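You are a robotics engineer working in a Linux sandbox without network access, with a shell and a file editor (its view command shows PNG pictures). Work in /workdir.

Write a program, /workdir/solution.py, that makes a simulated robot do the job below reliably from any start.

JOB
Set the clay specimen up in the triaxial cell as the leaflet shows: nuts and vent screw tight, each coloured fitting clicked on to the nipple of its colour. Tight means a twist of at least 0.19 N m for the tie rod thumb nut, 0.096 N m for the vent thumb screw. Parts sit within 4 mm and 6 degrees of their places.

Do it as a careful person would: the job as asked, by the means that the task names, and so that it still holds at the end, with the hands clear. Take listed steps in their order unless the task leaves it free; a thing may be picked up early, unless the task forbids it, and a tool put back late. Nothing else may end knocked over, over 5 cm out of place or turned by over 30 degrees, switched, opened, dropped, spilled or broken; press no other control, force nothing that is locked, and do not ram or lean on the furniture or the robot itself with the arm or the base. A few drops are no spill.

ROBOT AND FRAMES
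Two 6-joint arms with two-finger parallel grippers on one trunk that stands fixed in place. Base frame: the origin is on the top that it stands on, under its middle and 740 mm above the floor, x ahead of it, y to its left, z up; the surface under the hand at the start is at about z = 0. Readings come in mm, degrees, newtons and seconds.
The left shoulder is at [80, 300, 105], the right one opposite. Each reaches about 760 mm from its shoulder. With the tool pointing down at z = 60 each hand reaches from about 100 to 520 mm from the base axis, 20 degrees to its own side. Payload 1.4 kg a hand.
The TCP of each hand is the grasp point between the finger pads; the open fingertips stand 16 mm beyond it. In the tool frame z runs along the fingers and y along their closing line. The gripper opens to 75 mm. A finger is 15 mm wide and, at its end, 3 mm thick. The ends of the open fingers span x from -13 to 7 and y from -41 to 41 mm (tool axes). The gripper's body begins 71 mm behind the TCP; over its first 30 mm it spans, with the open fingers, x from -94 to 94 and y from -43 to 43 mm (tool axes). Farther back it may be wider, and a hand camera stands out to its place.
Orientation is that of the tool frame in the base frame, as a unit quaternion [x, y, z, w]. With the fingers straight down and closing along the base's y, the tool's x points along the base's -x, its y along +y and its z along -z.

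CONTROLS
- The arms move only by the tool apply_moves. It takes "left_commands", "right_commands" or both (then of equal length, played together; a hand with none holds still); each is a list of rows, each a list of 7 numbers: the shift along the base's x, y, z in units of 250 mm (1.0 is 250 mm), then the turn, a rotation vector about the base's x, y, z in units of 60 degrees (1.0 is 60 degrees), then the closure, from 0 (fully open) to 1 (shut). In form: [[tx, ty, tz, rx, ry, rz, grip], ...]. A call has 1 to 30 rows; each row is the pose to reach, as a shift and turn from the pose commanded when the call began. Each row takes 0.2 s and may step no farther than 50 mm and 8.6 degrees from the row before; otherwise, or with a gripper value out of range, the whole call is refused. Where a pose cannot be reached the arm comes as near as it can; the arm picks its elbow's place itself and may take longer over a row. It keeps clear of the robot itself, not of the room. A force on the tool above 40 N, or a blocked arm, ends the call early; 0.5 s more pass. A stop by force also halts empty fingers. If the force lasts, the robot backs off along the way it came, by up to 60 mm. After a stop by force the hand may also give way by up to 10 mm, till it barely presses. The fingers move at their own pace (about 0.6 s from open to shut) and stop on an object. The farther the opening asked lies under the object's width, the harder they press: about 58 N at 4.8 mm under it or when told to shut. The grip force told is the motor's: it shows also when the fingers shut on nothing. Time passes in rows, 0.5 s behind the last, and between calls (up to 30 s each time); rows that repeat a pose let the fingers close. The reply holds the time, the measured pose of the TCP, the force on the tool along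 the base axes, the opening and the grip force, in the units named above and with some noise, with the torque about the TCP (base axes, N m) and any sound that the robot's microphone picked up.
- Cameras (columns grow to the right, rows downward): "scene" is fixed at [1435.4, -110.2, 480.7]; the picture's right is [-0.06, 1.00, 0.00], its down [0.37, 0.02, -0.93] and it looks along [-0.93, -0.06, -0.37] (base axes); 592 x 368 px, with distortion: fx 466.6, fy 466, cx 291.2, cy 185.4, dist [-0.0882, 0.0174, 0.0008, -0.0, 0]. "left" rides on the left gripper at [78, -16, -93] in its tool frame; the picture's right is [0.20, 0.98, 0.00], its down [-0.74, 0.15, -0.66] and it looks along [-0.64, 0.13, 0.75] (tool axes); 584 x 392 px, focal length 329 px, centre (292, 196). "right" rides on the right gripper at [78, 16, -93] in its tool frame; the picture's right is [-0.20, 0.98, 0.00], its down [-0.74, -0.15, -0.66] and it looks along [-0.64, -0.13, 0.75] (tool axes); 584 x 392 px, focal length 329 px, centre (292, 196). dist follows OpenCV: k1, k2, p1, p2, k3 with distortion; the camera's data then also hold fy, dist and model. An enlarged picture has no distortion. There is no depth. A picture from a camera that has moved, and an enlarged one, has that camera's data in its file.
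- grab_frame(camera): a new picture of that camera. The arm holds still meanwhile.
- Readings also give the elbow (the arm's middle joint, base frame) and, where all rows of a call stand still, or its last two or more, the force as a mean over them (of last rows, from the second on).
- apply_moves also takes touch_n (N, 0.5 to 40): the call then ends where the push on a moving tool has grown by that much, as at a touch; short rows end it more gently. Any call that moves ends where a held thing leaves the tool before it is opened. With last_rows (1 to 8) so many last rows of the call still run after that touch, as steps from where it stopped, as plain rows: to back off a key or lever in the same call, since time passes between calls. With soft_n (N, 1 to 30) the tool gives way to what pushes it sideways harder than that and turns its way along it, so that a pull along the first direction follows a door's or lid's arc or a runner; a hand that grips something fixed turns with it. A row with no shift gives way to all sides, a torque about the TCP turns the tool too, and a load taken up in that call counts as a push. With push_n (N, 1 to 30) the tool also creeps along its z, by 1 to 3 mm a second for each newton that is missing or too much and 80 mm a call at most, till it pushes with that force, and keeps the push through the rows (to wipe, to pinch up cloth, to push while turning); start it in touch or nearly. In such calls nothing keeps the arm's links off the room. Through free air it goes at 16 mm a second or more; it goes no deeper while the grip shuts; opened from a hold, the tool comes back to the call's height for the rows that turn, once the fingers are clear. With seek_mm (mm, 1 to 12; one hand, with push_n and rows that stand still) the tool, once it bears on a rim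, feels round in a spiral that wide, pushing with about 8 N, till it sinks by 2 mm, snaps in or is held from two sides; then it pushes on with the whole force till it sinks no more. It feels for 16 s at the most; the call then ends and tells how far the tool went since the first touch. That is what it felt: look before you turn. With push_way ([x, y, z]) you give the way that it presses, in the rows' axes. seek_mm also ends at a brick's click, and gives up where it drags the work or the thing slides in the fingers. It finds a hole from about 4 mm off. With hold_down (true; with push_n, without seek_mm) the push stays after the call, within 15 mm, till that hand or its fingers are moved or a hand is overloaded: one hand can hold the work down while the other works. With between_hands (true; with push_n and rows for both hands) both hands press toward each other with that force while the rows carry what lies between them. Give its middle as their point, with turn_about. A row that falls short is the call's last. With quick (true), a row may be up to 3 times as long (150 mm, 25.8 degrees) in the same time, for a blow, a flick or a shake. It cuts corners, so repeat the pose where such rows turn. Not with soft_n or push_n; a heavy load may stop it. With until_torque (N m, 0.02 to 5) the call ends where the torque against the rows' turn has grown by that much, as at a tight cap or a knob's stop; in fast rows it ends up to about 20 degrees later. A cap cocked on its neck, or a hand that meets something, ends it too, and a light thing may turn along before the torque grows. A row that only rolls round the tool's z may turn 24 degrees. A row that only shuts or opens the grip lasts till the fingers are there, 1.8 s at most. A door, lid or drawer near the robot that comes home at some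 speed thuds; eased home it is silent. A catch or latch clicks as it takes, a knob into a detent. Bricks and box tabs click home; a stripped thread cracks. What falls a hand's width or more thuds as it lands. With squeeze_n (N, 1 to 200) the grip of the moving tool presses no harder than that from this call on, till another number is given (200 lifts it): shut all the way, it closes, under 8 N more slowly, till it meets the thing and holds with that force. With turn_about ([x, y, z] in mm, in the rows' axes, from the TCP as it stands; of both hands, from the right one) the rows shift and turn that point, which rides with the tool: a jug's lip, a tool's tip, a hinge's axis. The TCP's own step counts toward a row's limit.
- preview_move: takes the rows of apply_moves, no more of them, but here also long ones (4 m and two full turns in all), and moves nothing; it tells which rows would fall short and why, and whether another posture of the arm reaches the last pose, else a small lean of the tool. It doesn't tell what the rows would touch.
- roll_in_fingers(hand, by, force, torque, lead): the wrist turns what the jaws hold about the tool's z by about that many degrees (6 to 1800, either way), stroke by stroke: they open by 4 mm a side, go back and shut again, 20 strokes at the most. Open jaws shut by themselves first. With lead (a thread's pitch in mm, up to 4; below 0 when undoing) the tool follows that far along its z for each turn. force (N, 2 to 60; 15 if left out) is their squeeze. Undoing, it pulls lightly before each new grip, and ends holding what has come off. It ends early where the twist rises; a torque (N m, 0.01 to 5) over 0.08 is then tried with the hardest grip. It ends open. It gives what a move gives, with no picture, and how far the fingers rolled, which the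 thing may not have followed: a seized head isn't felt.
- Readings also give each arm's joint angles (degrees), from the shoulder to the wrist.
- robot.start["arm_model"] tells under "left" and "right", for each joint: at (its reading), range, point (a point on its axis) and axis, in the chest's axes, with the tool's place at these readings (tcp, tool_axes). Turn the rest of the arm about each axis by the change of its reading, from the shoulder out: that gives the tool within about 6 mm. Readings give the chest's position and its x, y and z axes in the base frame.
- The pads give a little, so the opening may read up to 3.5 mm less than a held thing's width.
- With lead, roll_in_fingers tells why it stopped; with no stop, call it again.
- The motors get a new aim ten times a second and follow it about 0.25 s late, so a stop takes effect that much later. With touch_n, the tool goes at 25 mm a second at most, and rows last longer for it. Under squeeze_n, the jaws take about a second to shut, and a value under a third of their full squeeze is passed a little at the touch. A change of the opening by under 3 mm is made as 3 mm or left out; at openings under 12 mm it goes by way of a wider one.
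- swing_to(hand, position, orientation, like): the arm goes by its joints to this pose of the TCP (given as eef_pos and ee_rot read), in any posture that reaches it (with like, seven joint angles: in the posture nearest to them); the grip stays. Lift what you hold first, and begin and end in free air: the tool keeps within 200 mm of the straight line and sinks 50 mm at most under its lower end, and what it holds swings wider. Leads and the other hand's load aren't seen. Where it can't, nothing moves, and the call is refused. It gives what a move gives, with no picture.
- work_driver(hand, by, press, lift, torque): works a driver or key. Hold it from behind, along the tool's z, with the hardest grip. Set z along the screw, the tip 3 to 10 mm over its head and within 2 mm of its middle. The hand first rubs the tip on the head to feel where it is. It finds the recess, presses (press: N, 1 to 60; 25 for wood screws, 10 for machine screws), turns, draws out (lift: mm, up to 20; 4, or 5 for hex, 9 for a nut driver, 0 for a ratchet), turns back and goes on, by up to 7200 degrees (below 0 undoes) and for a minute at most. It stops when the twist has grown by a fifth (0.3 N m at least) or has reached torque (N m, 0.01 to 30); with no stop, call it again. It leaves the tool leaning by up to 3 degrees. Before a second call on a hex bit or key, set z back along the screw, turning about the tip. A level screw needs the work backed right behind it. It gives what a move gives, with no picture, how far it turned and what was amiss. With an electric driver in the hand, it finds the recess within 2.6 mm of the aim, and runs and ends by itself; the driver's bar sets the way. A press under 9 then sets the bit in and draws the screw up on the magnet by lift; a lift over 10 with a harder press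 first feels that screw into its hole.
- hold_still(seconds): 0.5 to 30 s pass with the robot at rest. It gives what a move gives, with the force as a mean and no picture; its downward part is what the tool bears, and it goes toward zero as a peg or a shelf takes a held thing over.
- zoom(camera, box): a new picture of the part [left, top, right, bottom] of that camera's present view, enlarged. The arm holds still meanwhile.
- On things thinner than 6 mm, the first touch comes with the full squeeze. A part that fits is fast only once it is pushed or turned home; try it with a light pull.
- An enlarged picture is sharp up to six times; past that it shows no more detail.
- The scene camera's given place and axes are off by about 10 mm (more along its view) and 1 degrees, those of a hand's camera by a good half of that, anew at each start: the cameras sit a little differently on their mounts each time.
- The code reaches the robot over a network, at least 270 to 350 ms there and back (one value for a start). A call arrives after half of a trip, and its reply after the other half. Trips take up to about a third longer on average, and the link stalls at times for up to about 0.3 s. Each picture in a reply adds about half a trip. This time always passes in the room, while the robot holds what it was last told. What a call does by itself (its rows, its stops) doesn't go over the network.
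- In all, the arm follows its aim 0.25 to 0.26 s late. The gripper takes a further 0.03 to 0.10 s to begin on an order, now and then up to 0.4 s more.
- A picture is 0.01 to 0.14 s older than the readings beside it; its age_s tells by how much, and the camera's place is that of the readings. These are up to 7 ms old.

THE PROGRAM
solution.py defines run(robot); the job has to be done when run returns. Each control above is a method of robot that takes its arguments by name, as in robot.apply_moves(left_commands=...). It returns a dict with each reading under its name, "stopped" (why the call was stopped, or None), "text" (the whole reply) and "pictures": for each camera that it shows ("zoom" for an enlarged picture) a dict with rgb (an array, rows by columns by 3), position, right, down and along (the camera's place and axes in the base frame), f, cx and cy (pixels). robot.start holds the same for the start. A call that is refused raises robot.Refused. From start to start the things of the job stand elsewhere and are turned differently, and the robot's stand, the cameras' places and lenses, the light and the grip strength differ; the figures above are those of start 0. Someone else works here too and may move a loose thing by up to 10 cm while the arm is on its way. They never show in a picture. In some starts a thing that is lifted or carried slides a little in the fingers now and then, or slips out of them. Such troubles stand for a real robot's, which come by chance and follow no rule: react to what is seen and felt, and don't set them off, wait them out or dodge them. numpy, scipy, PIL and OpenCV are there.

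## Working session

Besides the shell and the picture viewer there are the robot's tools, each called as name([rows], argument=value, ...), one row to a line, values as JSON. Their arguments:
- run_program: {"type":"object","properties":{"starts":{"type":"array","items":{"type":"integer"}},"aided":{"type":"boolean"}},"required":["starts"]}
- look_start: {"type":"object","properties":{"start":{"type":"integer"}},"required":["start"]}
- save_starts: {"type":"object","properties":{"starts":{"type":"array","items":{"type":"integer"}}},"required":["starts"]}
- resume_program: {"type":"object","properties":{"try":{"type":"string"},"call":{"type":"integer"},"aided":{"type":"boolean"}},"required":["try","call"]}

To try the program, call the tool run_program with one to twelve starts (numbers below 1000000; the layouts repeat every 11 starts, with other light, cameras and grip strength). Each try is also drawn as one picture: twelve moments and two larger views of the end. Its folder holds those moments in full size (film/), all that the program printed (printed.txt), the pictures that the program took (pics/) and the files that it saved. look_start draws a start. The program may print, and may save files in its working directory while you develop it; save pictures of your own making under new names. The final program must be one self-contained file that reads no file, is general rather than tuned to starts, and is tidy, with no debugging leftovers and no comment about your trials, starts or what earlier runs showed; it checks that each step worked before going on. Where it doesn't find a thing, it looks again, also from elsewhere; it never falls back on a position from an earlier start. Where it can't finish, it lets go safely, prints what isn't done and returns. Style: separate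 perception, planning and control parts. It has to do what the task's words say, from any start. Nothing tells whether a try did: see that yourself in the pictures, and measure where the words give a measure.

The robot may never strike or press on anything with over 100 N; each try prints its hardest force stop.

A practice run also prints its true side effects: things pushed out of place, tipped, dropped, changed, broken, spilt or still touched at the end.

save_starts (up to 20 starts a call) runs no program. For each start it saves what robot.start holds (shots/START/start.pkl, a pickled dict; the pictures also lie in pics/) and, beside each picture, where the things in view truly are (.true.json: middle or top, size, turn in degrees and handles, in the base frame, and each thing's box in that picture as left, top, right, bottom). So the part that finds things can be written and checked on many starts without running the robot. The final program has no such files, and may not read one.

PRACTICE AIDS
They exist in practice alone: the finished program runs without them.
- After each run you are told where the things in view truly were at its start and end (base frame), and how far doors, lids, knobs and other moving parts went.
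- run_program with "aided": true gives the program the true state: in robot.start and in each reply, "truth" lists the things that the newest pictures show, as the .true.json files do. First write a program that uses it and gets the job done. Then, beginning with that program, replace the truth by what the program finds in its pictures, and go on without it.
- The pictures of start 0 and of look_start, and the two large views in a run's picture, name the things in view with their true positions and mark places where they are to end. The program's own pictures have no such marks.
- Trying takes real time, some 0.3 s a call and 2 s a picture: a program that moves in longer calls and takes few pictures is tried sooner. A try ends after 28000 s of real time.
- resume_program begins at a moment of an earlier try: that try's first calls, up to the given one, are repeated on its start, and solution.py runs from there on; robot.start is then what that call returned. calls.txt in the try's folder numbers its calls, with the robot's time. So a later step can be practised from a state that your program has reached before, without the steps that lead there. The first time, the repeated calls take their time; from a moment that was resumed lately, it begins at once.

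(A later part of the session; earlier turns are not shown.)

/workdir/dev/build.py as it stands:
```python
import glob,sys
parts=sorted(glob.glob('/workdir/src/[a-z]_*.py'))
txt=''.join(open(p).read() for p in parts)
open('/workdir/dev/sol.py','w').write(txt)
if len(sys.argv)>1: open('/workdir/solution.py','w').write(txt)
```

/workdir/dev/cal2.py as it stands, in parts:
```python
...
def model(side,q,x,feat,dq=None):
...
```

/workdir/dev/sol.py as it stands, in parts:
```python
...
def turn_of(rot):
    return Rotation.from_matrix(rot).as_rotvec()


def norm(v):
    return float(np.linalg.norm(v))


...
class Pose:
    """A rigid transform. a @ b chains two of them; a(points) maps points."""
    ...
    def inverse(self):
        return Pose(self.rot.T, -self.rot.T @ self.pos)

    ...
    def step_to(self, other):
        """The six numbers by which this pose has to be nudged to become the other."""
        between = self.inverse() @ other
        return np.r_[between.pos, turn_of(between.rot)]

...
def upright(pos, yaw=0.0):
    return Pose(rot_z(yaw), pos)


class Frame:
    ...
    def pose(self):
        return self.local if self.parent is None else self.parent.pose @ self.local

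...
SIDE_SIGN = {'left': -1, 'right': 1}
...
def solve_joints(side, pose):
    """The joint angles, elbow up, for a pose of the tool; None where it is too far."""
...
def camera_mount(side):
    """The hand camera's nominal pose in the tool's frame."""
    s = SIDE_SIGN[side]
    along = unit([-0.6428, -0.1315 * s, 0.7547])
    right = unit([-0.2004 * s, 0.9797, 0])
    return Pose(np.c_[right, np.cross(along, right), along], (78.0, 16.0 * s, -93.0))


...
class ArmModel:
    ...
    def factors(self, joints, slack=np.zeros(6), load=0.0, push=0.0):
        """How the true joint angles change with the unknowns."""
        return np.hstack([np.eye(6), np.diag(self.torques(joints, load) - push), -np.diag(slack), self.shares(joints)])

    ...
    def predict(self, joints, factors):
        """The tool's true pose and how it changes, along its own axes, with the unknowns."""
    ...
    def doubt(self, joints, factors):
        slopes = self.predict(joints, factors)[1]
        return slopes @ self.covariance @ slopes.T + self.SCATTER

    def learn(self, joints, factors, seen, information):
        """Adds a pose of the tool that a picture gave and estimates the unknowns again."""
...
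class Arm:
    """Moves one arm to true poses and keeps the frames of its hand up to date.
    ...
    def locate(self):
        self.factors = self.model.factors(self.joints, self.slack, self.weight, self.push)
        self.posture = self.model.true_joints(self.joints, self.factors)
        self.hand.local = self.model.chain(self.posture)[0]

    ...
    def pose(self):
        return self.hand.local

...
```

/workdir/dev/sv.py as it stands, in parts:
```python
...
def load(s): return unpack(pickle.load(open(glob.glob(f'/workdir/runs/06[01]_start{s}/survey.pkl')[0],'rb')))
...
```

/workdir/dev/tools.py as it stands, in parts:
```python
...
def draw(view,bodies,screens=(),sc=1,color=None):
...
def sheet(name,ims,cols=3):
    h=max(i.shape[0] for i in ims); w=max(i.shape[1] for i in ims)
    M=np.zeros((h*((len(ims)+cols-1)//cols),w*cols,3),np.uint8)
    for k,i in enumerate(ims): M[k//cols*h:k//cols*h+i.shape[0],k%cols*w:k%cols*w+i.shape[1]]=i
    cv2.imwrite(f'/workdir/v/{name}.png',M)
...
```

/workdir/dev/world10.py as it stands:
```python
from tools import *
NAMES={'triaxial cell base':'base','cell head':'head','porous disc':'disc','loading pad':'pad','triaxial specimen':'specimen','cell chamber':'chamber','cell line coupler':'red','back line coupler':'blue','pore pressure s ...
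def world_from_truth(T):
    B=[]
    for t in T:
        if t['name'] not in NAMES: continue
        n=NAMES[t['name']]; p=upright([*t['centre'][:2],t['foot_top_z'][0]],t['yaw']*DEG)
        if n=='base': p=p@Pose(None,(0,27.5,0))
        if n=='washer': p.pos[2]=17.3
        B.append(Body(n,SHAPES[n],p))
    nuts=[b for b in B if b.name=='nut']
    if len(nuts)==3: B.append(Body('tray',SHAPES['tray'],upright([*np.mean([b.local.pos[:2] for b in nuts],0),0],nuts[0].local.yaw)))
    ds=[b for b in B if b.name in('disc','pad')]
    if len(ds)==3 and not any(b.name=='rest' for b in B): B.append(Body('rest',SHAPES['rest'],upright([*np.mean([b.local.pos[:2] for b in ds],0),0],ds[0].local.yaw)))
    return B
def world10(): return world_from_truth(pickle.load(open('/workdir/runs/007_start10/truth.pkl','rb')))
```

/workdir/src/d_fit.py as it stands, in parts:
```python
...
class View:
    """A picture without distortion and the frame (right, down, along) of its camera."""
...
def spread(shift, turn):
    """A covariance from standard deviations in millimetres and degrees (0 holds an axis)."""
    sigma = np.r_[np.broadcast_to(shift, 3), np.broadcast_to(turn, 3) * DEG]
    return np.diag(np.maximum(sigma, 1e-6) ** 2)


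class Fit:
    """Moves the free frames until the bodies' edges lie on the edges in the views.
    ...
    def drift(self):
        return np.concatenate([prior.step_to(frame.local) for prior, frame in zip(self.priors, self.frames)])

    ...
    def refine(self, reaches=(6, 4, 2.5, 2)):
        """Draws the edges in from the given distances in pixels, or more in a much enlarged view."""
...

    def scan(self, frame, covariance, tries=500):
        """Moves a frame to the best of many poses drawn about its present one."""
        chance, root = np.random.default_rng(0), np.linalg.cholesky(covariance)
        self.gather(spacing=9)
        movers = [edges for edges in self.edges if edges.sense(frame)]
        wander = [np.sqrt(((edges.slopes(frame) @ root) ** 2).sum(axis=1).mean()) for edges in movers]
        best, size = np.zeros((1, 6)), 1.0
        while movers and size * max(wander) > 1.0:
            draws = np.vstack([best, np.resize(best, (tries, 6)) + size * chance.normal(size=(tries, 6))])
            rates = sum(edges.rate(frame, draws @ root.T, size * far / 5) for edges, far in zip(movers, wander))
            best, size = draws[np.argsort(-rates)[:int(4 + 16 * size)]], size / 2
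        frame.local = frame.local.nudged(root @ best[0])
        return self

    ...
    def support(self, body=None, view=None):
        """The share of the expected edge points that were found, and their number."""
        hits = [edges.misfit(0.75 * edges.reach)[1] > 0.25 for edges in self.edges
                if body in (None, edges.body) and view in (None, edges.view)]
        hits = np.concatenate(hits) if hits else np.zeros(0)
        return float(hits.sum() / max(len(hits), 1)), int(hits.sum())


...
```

View /workdir/v/h.png

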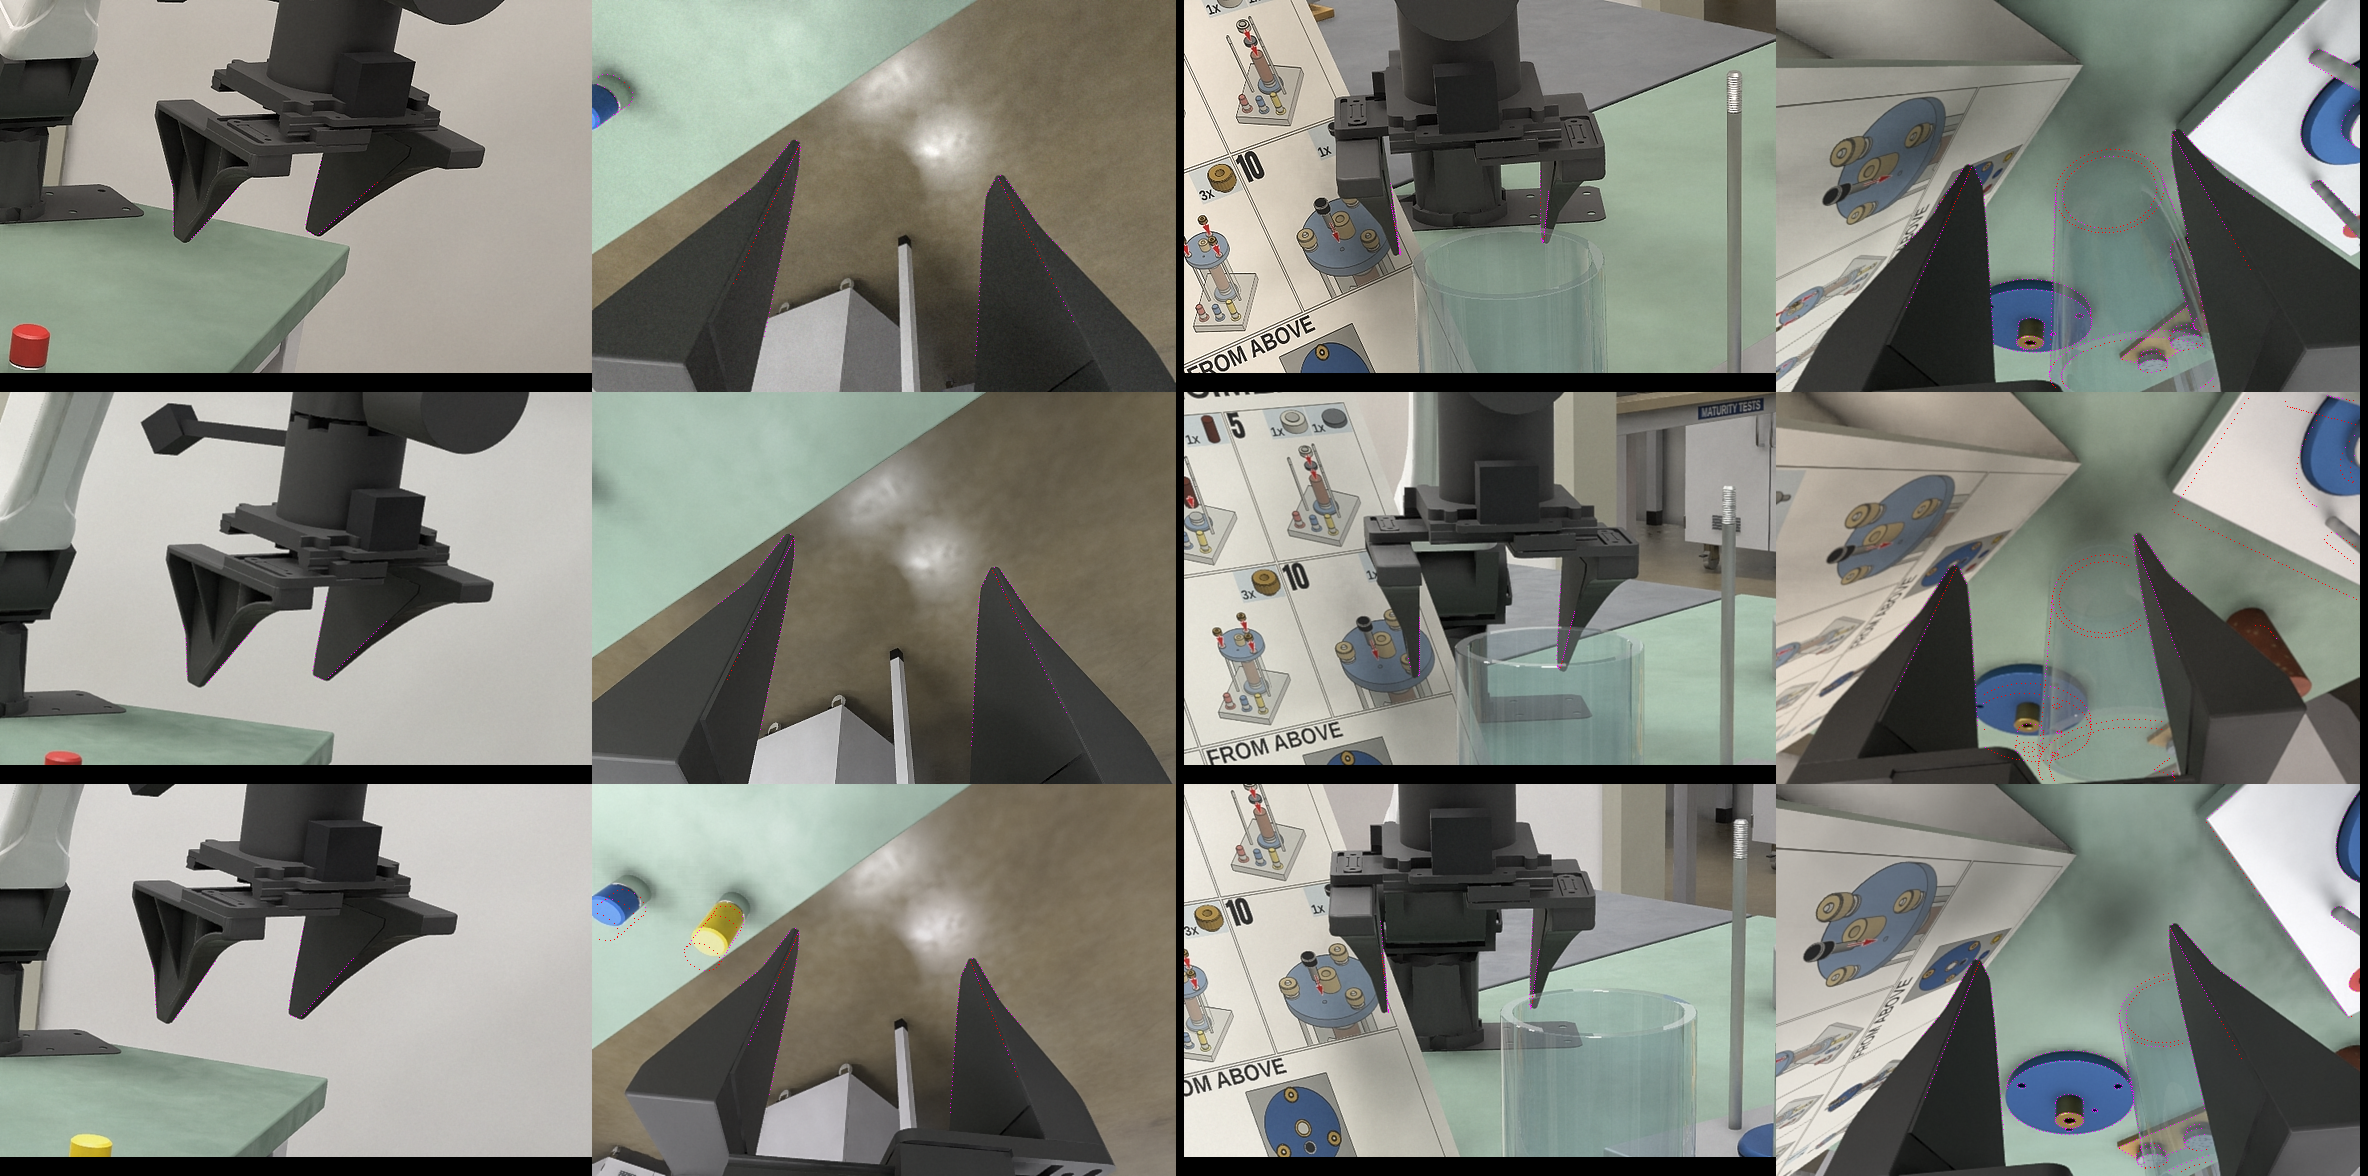

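```bash
cd /workdir; export OMP_NUM_THREADS=1; python3 - <<'E'
p='src/d_fit.py'; s=open(p).read()
s=s.replace("""    def scan(self, frame, covariance, tries=500):""","""    def scan(self, frame, covariance, tries=500, seed=0):""").replace("chance, root = np.random.default_rng(0), np.linalg","chance, root = np.random.default_rng(seed), np.linalg")
open(p,'w').write(s)
E
python3 dev/build.py; cd dev; cat > s6.py <<'E'
from sv import *
import sol
TR=pickle.load(open('tr.pkl','rb')); ims=[]; OUT={}
class Rb: pass
for s in (map(int,sys.argv[1:]) if sys.argv[1:] else range(11,22)):
    L=load(s); rb=Rb(); rb.start=L['start']; W,cam,_=pickle.load(open(f'sw{s}.pkl','rb')); B=[b for b in W if b.name not in('leaflet',)]
    for side in SIDE_SIGN:
        a=Arm(rb,side); t=time.time(); c=spread(5,.7); P=[p for p in L['poses'] if p['side']==side]
        vs=[View(p,a.camera,a.fingers) for p in [L['start']['pictures'][side]]+[p['pic'] for p in P]]
        Fit([(v,a.fingers) for v in vs],{a.camera:c}).scan(a.camera,c,1000).refine((8,5,3,2,2))
        a.model.learn(a.joints,a.factors,a.read,np.linalg.inv(spread((4,4,2),100))); out=[]
        for p,v in zip(P,vs[1:]):
            a.joints,a.slack=p['joints'],p['slack']; best=None
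            for seed in range(4):
                a.locate(); c=a.model.doubt(a.joints,a.factors); c=c*1.5+spread(1.5,.3)
                f=Fit([(v,B)],{a.hand:c*9},W).scan(a.hand,c,1500,seed).refine((8,5,3,2,2))
                if f.support()[0]>.7: break
            out.append('%d:%.2f %.1f'%(seed,f.support()[0],norm(f.drift()[:3])))
            if f.support()[0]>.7: a.model.learn(a.joints,a.factors,a.pose,f.information-f.stiffness)
            else: ims.append(draw(v,B,W))
        print(s,side[0],round(time.time()-t),' | '.join(out),a.model.zeros.round(1),a.model.shift.round(),round(a.model.elbow_limit))
        OUT[s,side]=(a.model,a.camera.local)
if ims: sheet('h',ims[:9],3)
pickle.dump(OUT,open('models.pkl','wb'))
E
timeout 570 python3 s6.py
```

```text
11 l 3 0:0.93 6.9 | 0:0.88 4.1 | 0:0.94 1.9 | 0:0.93 2.0 | 0:0.94 1.6 | 0:0.89 0.3 [-0.2  0.4 -0.3 -0.9 -0.4  0.7] [-5.  1.  0.] 44
11 r 3 0:0.93 5.2 | 0:0.95 2.4 | 0:0.95 1.6 | 0:0.94 1.6 | 0:0.90 1.0 | 0:0.87 1.4 [ 0.   0.1  0.2 -0.5 -0.6 -1.9] [-1.  1.  0.] 41
12 l 4 0:0.93 17.8 | 0:0.85 4.8 | 0:0.94 2.7 | 0:0.88 2.4 | 0:0.88 1.1 | 0:0.85 0.3 [-0.2  0.6  0.4  3.8  0.4  1. ] [14.  4. -2.] 32
12 r 3 0:0.92 4.9 | 0:0.91 1.1 | 0:0.86 2.5 | 0:0.89 0.8 | 0:0.90 1.5 | 0:0.85 0.5 [ 0.4  0.1  0.  -0.4  0.3 -1.5] [-1.  3. -1.] 41
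13 l 3 0:0.93 7.0 | 0:0.88 3.5 | 0:0.86 4.3 | 0:0.94 1.6 | 0:0.91 0.7 | 0:0.94 2.0 [-0.1  0.  -0.3  0.8  1.1 -0.7] [  0. -10.   0.] 40
13 r 3 0:0.94 16.8 | 0:0.87 3.8 | 0:0.96 1.2 | 0:0.86 1.7 | 0:0.92 0.7 | 0:0.94 1.3 [ 0.2  0.4 -0.4  3.1 -0.2  0.1] [ 13. -10.  -3.] 32
14 l 3 0:0.90 10.2 | 0:0.90 6.2 | 0:0.95 0.7 | 0:0.95 1.9 | 0:0.93 0.7 | 0:0.96 1.1 [-0.7  0.7  0.   2.6 -2.9 -2.2] [10.  6. -2.] 32
14 r 3 0:0.92 4.9 | 0:0.92 4.9 | 0:0.95 0.6 | 0:0.87 0.9 | 0:0.91 1.2 | 0:0.94 0.2 [-0.5 -0.6  0.   2.8 -0.9  1.6] [10.  3. -2.] 32
15 l 3 0:0.95 6.3 | 0:0.89 2.3 | 0:0.94 1.2 | 0:0.93 1.0 | 0:0.95 0.5 | 0:0.91 0.8 [0.7 0.  0.1 1.  1.6 3.9] [ 5.  2. -0.] 36
15 r 5 0:0.90 8.5 | 3:0.55 2.8 | 0:0.92 0.5 | 0:0.90 1.7 | 0:0.92 0.8 [-0.2  0.2  0.   2.1  1.3  2.1] [ 6.  1. -3.] 35
16 l 3 0:0.95 4.6 | 0:0.90 5.7 | 0:0.91 3.4 | 0:0.95 1.1 | 0:0.97 1.4 | 0:0.92 1.0 [-0.5  0.1 -0.3  3.   0.5 -2.8] [  7. -10.  -3.] 35
16 r 3 0:0.94 5.5 | 0:0.92 1.1 | 0:0.97 2.0 | 0:0.88 1.2 | 0:0.94 1.3 | 0:0.94 1.6 [ 0.9  0.   0.  -0.8  1.9  1.6] [-1. -3. -1.] 41
17 l 3 0:0.87 6.2 | 0:0.89 3.6 | 0:0.86 1.2 | 0:0.89 2.4 | 0:0.91 1.0 | 0:0.88 0.2 [ 0.4  1.1 -0.2  1.5  2.3  3.2] [ 6. -0. -1.] 35
17 r 3 0:0.95 5.5 | 0:0.92 2.2 | 0:0.89 1.7 | 0:0.93 1.0 | 0:0.92 1.0 | 0:0.91 0.5 [-0.3  0.8 -0.3  2.5 -0.4  2. ] [ 9. -0. -2.] 33
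18 l 3 0:0.92 6.5 | 0:0.90 5.2 | 0:0.92 2.0 | 0:0.94 0.9 | 0:0.85 0.7 | 0:0.90 0.3 [ 0.2  0.9  0.6  1.8 -1.  -1.2] [11.  4.  2.] 32
18 r 3 0:0.89 9.9 | 0:0.88 1.1 | 0:0.84 1.2 | 0:0.87 2.1 | 0:0.84 1.5 | 0:0.85 0.5 [-0.   0.3 -0.5 -2.5  1.4  1. ] [-15.   2.  -0.] 53
19 l 3 0:0.89 8.8 | 0:0.90 4.3 | 0:0.91 1.2 | 0:0.92 2.5 | 0:0.90 1.1 | 0:0.92 1.6 [0.5 0.9 0.  1.8 3.2 2.2] [ 7. -2. -1.] 34
19 r 3 0:0.94 2.7 | 0:0.93 1.7 | 0:0.90 2.3 | 0:0.93 1.3 | 0:0.91 0.6 | 0:0.91 0.8 [ 0.   0.1 -0.2  1.  -0.   0.5] [ 5.  2. -2.] 36
20 l 3 0:0.94 3.9 | 0:0.86 3.8 | 0:0.93 1.3 | 0:0.90 2.2 | 0:0.92 0.7 | 0:0.86 0.9 [-0.3  0.4  0.2 -0.9 -2.7 -2.7] [-1.  2.  2.] 41
20 r 3 0:0.98 6.7 | 0:0.98 1.8 | 0:0.98 1.5 | 0:0.91 0.8 | 0:0.96 1.0 | 0:0.98 1.4 [-0.5  0.1 -0.5 -0.8 -0.1  2.3] [-9.  3. -2.] 49
21 l 3 0:0.94 1.4 | 0:0.89 3.4 | 0:0.96 1.9 | 0:0.93 1.6 | 0:0.95 0.9 | 0:0.87 0.8 [ 0.2  0.3  0.1  0.9 -0.5 -3.4] [ 4.  0. -1.] 37
21 r 3 0:0.98 20.4 | 0:0.96 2.3 | 0:0.97 1.3 | 0:0.93 1.3 | 0:0.96 1.1 | 0:0.96 1.4 [ 0.4 -0.2 -0.5 -5.5  2.6  0.4] [-27.   7.   1.] 63
```

```bash
cd /workdir/dev; export OMP_NUM_THREADS=1; cat > s7.py <<'E'
from sv import *
TR=pickle.load(open('tr.pkl','rb')); OUT=pickle.load(open('models.pkl','rb')); s=21
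W,cam,_=pickle.load(open(f'sw{s}.pkl','rb'))
G=(upright((409,-94.2,0),144.62*DEG)@Pose(None,(0,27.5,0)))@[b for b in W if b.name=='base'][0].pose.inverse()
K0=pickle.load(open('known21.pkl','rb'))
for side in SIDE_SIGN:
    M,mount=OUT[s,side]; k=Pose(*K0[side]['mount']); print(side,'mount diff',k.step_to(mount)/M.UNITS)
    A=[d for d in pickle.load(open('cal21.pkl','rb')) if d['side']==side]; prev=A[0]['q']; E=[]
    for d in A:
        dq=d['q']-prev; prev=d['q']
        if d['sup'][0]<.85: continue
        q=solve_joints(side,Pose(*d['read'])@camera_mount(side).inverse()); fac=M.factors(q,np.tanh(dq/2),0); seen=Pose(*d['true'])@mount.inverse(); P=G@M.predict(q,fac)[0]
        E.append(np.r_[seen.pos-P.pos,turn_of(seen.rot@P.rot.T)/DEG,np.sqrt(np.diag(M.doubt(q,fac))[:3].sum())])
    E=np.array(E); print(np.linalg.norm(E[:,:3],axis=1).round(1),'\n mean',E.mean(0),'sd',E.std(0))
    if side=='right':
        mount=Pose(*pickle.load(open('known10.pkl','rb'))[side]['mount'])
        for d in pickle.load(open('far22.pkl','rb')):
            fac=M.factors(d['qq'],np.array([-1,1,-1,1,-1,-1.])); seen=Pose(*d['true'])@mount.inverse(); P=G@M.predict(d['qq'],fac)[0]
            print('  far',d['name'],seen.pos,seen.pos-P.pos,turn_of(seen.rot@P.rot.T)/DEG,np.sqrt(np.diag(M.doubt(d['qq'],fac))[:3].sum()))
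E
python3 s7.py; cd ..; for r in 033 034 039; do echo "#### $r"; cat runs/${r}_start10/solution.py; done
```

```text
left mount diff [-2.74  0.81  1.02  0.54  1.13 -0.1 ]
[1.6 1.2 0.5 1.  1.  1.4 1.5 0.6 0.8 1.  1.1 0.5 1.4 1.8 0.7 1.4 0.6 1.  1.  1.4 0.5 1.1 1.3 0.9 1.3 1.4 0.7 1.  1.4 1.6 0.2 0.9 0.5 1.3 0.7 1.6 1.4 1.3 0.4 1.7] 
 mean [-0.52  0.06 -0.29  0.15 -0.1  -0.03  1.48] sd [0.55 0.53 0.6  0.12 0.12 0.06 0.24]
right mount diff [-3.55  1.72  7.72  0.92  0.68  0.15]
[ 2.6  2.6  2.2  2.   1.3  1.1  1.6  2.4  2.6  1.   2.   1.5  1.   2.2  2.1  1.1  2.   1.9  2.7  1.4  1.5  1.6  1.2  2.2  1.2  0.9 11.5  1.   1.4  1.6  1.5  1.5  2.3
  0.7] 
 mean [-1.1   0.63 -0.93 -0.19  0.01  0.13  1.34] sd [0.87 0.68 1.8  0.14 0.32 0.11 0.23]
  far h0_620 [ 618.55 -221.71   94.33] [-2.11 -4.48  2.3 ] [-0.01 -0.18 -0.05] 2.7530058936786177
  far h0_660 [ 655.9  -220.98   90.16] [-2.39 -3.71  1.93] [-0.04 -0.16  0.01] 2.94979337585587
  far h0_690 [ 685.64 -221.14   92.78] [-0.82 -3.62  2.74] [ 0.01 -0.21 -0.03] 3.4036610427797642
  far h0_710 [ 695.3  -222.69   89.4 ] [ 4.48 -2.91  5.69] [ 0.03 -0.65  0.03] 8.99961998388922
  far h80_620 [ 625.99 -220.55   71.2 ] [-1.8 -3.1  1. ] [-0.34 -0.21 -0.36] 3.151664787235637
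  far h80_660 [ 663.96 -219.67   74.54] [-3.71 -2.84  2.49] [-0.09  0.05 -0.08] 3.2522019530939588
  far h80_690 [ 693.09 -220.43   74.77] [-3.26 -2.97  2.55] [-0.04  0.02 -0.13] 3.369434515610073
  far h80_710 [ 712.65 -220.37   74.95] [-2.93 -3.78  3.01] [ 0.29  0.17 -0.01] 3.521762546669596
  far h80_730 [ 730.44 -219.79   75.61] [-1.61 -3.5   3.15] [0.31 0.21 0.02] 3.9917874309459416
  far h80_745 [ 731.38 -220.18   50.79] [ 9.39 -1.97  4.42] [ 0.11  0.23 -0.04] 9.754178190474525
#### 033
import sys; sys.path.insert(0,'/workdir/dev')
from exp import *
def run(robot):
    x=restore(robot,'030_start10/s4'); a=x.R; rest=x.get('rest'); ram=x.get('ram'); a.model.elbow_limit+=4
    a.line(a.pose.shifted((-25,0,45)),10); a.line(a.pose.shifted((-40,-40,30)),10)
    az=pick(x,a,ram,82,43,(0,0,2),40,up=35,back=10,half=60,lift=50,weight=.1)
    x.look('ram',a,[],ram.pose((0,0,45)),70,held=spread(1.5,(3,3,0))); print(ram.local.pos,ram.pose.lean/DEG); x.keep('s6')
    p=rest.pose((86,-44,0)); best=max(((min(x.space(a,by_load=[None,rest]).gap(q,15)+min(a.model.room(q),15),99),-lean,az) for az in range(0,40,3) for lean in range(0,40,3) for q in [a.model.solve(peg_pose(a,p,az,lean))] if a.model.room(q)>0)); print(best)
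    az,lean=best[2],-best[1]; S=peg_pose(a,p,az,lean); P=foot(a); print(why(x,a,S,limit=20))
    x.go(a,S.shifted(UP*40-25*heading(az*DEG)),12,30)
    x.look('rest',a,[],rest.pose((80,-10,25)),70,anchors=[rest,x.get('pad'),x.get('disc',1)],held=spread(1,(2,2,0))); S=peg_pose(a,p,az,lean); P=foot(a)
    a.line(S.shifted(UP*16),6); a.settle(S.shifted(UP*16),P)
    for h in range(14,-3,-2): a.steer(S.shifted(UP*h),P)
    c=S(P); print('down',a.pose(P)-S(P)); x.zoom('z0',c+UP*25,105); x.snap('h0',a); x.keep('s7')
    B=rest.pose; poses=[peg_pose(a,B((86,s,-1)),az,lean) for s in (-41,-38,-36)]
    for k in range(41):
        B=B.turned(UP*DEG,B((-75,0,0))); poses.append(peg_pose(a,B((86,-36,-1)),az,lean*max(0,1-k/70)))
    for k in range(0,44,11):
        a.follow(a.postures(poses[k:k+11]),4); print(k,a.pose(P)-poses[k+10](P),a.force,a.stopped); x.zoom(f'z{1+k//11}',a.pose(P)+(30,-30,20),130)
    print('want',B.pos,B.yaw/DEG)
    a.line(a.pose.shifted(UP*40-8*B.rot[:,1]),10); x.zoom('z5',a.pose(P)+(30,-30,-30),130)
    x.look('ram2',a,[],ram.pose((0,0,45)),70,held=spread(2.5,(6,6,0))); x.keep('s8')
#### 034
import sys; sys.path.insert(0,'/workdir/dev')
from exp import *
def run(robot):
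    x=restore(robot,'033_start10/s8'); a=x.R; rest=x.get('rest'); ram=x.get('ram'); tray=x.get('tray'); rest.local=upright((739,-258,0),161*DEG)
    a.line(a.pose.shifted((-30,0,40)),10)
    spot=tray.pose((120,0,38)); yaw=best_turn(x,a,spot,(-25,20),by_load=[tray]); x.go(a,hover(a,spot+UP*20,yaw),12,30)
    x.look('holder',a,[],spot,60,anchors=[tray,x.get('vent screw'),x.get('nut',2),x.get('washer',2)],held=spread(1,(3,3,0)))
    ok,G=insert(x,a,spot,name='ram',yaw=yaw); print(ok)
    a.bias[:]=0; a.line(G.shifted(UP*-28),5); print(ram.pose.pos-spot); a.weight=0; a.line(G.shifted(UP*-30),5); a.grip(40); x.drop(a); ram.local=upright(spot-UP*30)
    a.line(a.pose.shifted(UP*35),10); x.zoom('z0',spot); x.keep('s9')
    T=lambda B=None:end_pose(B or rest.pose,14,45)
    a.grip(75); x.go(a,T().shifted(UP*35-20*heading(-19*DEG)),12,30)
    x.look('rest',a,[rest],rest.pose((70,0,15)),70,doubt=spread((3,3,0),(0,0,2)),anchors=[x.get('pad'),x.get('disc',1),x.get('disc',0),x.get('head')])
    a.line(T().shifted(UP*14),8); a.settle(T().shifted(UP*14),(6,0,15))
    for h in (10,6,3,1,0): a.steer(T().shifted(UP*h),(6,0,15))
    x.show(a,'at board',T()); a.grip(0,14,hold=7); x.show(a,'gripped',T()); x.zoom('z1',rest.pose((80,0,20))); x.snap('h1',a); x.keep('s10')
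    B0,B1=rest.pose,upright((580,-235,0),190*DEG); Bs=[between(B0,B1,s) for s in np.linspace(0,1,21)]
    poses=[end_pose(B,14,45-(45-22)*s,z=4) for B,s in zip(Bs,np.linspace(0,1,21))]
    for k in (1,11):
        a.follow(a.postures(poses[k:k+10]),7,hold=1); x.show(a,'slid',poses[k+9]); x.zoom(f'z{2+k//11}',Bs[k+9]((40,0,20)),150)
    rest.local=B1; a.line(a.pose.shifted(UP*-2),5); a.grip(75); a.line(a.pose.shifted(UP*50),10); x.keep('s11')
#### 039
import sys; sys.path.insert(0,'/workdir/dev')
from exp import *
def run(robot):
    x=restore(robot,'038_start10/s15'); a=x.R; base=x.get('base'); d1,d2,sp,pad,rest=x.get('disc',0),x.get('disc',1),x.get('specimen'),x.get('pad'),x.get('rest')
    pick(x,a,d2,4,43,corner_g(43,3),54,15,up=30,back=10,half=60,lift=45,weight=.02)
    stack(x,a,122,[base,sp],'d2',opening=40.4)
    pick(x,a,pad,7,43,corner_g(43,5),54,15,up=30,back=10,half=60,lift=45,weight=.03)
    stack(x,a,130,[base,sp,d2],'pad',opening=40.4); x.keep('s16')
    B0,B1=rest.pose,upright((739,-258,0),161*DEG); T=lambda:end_pose(rest.pose,14,24)
    a.grip(75); x.go(a,T().shifted(UP*35),12,30)
    x.look('rest',a,[rest],rest.pose((70,0,15)),70,doubt=spread((3,3,0),(0,0,2)),anchors=[x.get('head')]); B0=rest.pose
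    a.line(T().shifted(UP*14),8); a.settle(T().shifted(UP*14),(6,0,15))
    for h in (10,6,3,1,0): a.steer(T().shifted(UP*h),(6,0,15),.4)
    x.show(a,'at board',T()); a.grip(0,14,hold=7)
    ss=np.linspace(0,1,21); poses=[end_pose(between(B0,B1,s),14,24+(47-24)*s,z=4) for s in ss]
    a.follow(a.postures(poses[1:]),7,hold=1); x.show(a,'slid',poses[-1]); x.zoom('z2',B1((40,0,20)),150)
    rest.local=B1; a.line(a.pose.shifted(UP*-2),5); a.grip(75); poses=[]
    for k in range(0,30,2):
        B=B1.turned(-UP*k*DEG,B1((-100,0,0))); az=-19+k*.7; R=aim(az,47); P=np.array([6.2,-37.2,15.4]); T=Pose(R,B((88,30,2))-R@P)
        if a.model.room(a.model.solve(T))<1: break
        poses.append(T)
    print('nudge',k); a.follow(a.postures(poses),4,hold=1); x.show(a,'nudged',poses[-1]); x.zoom('z3',B((40,0,20)),150)
    a.line(a.pose.shifted(UP*40-30*heading(20*DEG)),10); x.keep('s17')
```

```bash
cd /workdir; ls; wc -l src/*.py dev/exp.py
```

```text
dev
pics
runs
shots
solution.py
src
start0
v
  298 src/a_geometry.py
  109 src/b_parts.py
    6 src/c_consts.py
  415 src/d_fit.py
   84 src/e_kin.py
  134 src/f_hand.py
  100 src/g_plan.py
  177 src/h_arm.py
  296 dev/exp.py
 1619 total
```

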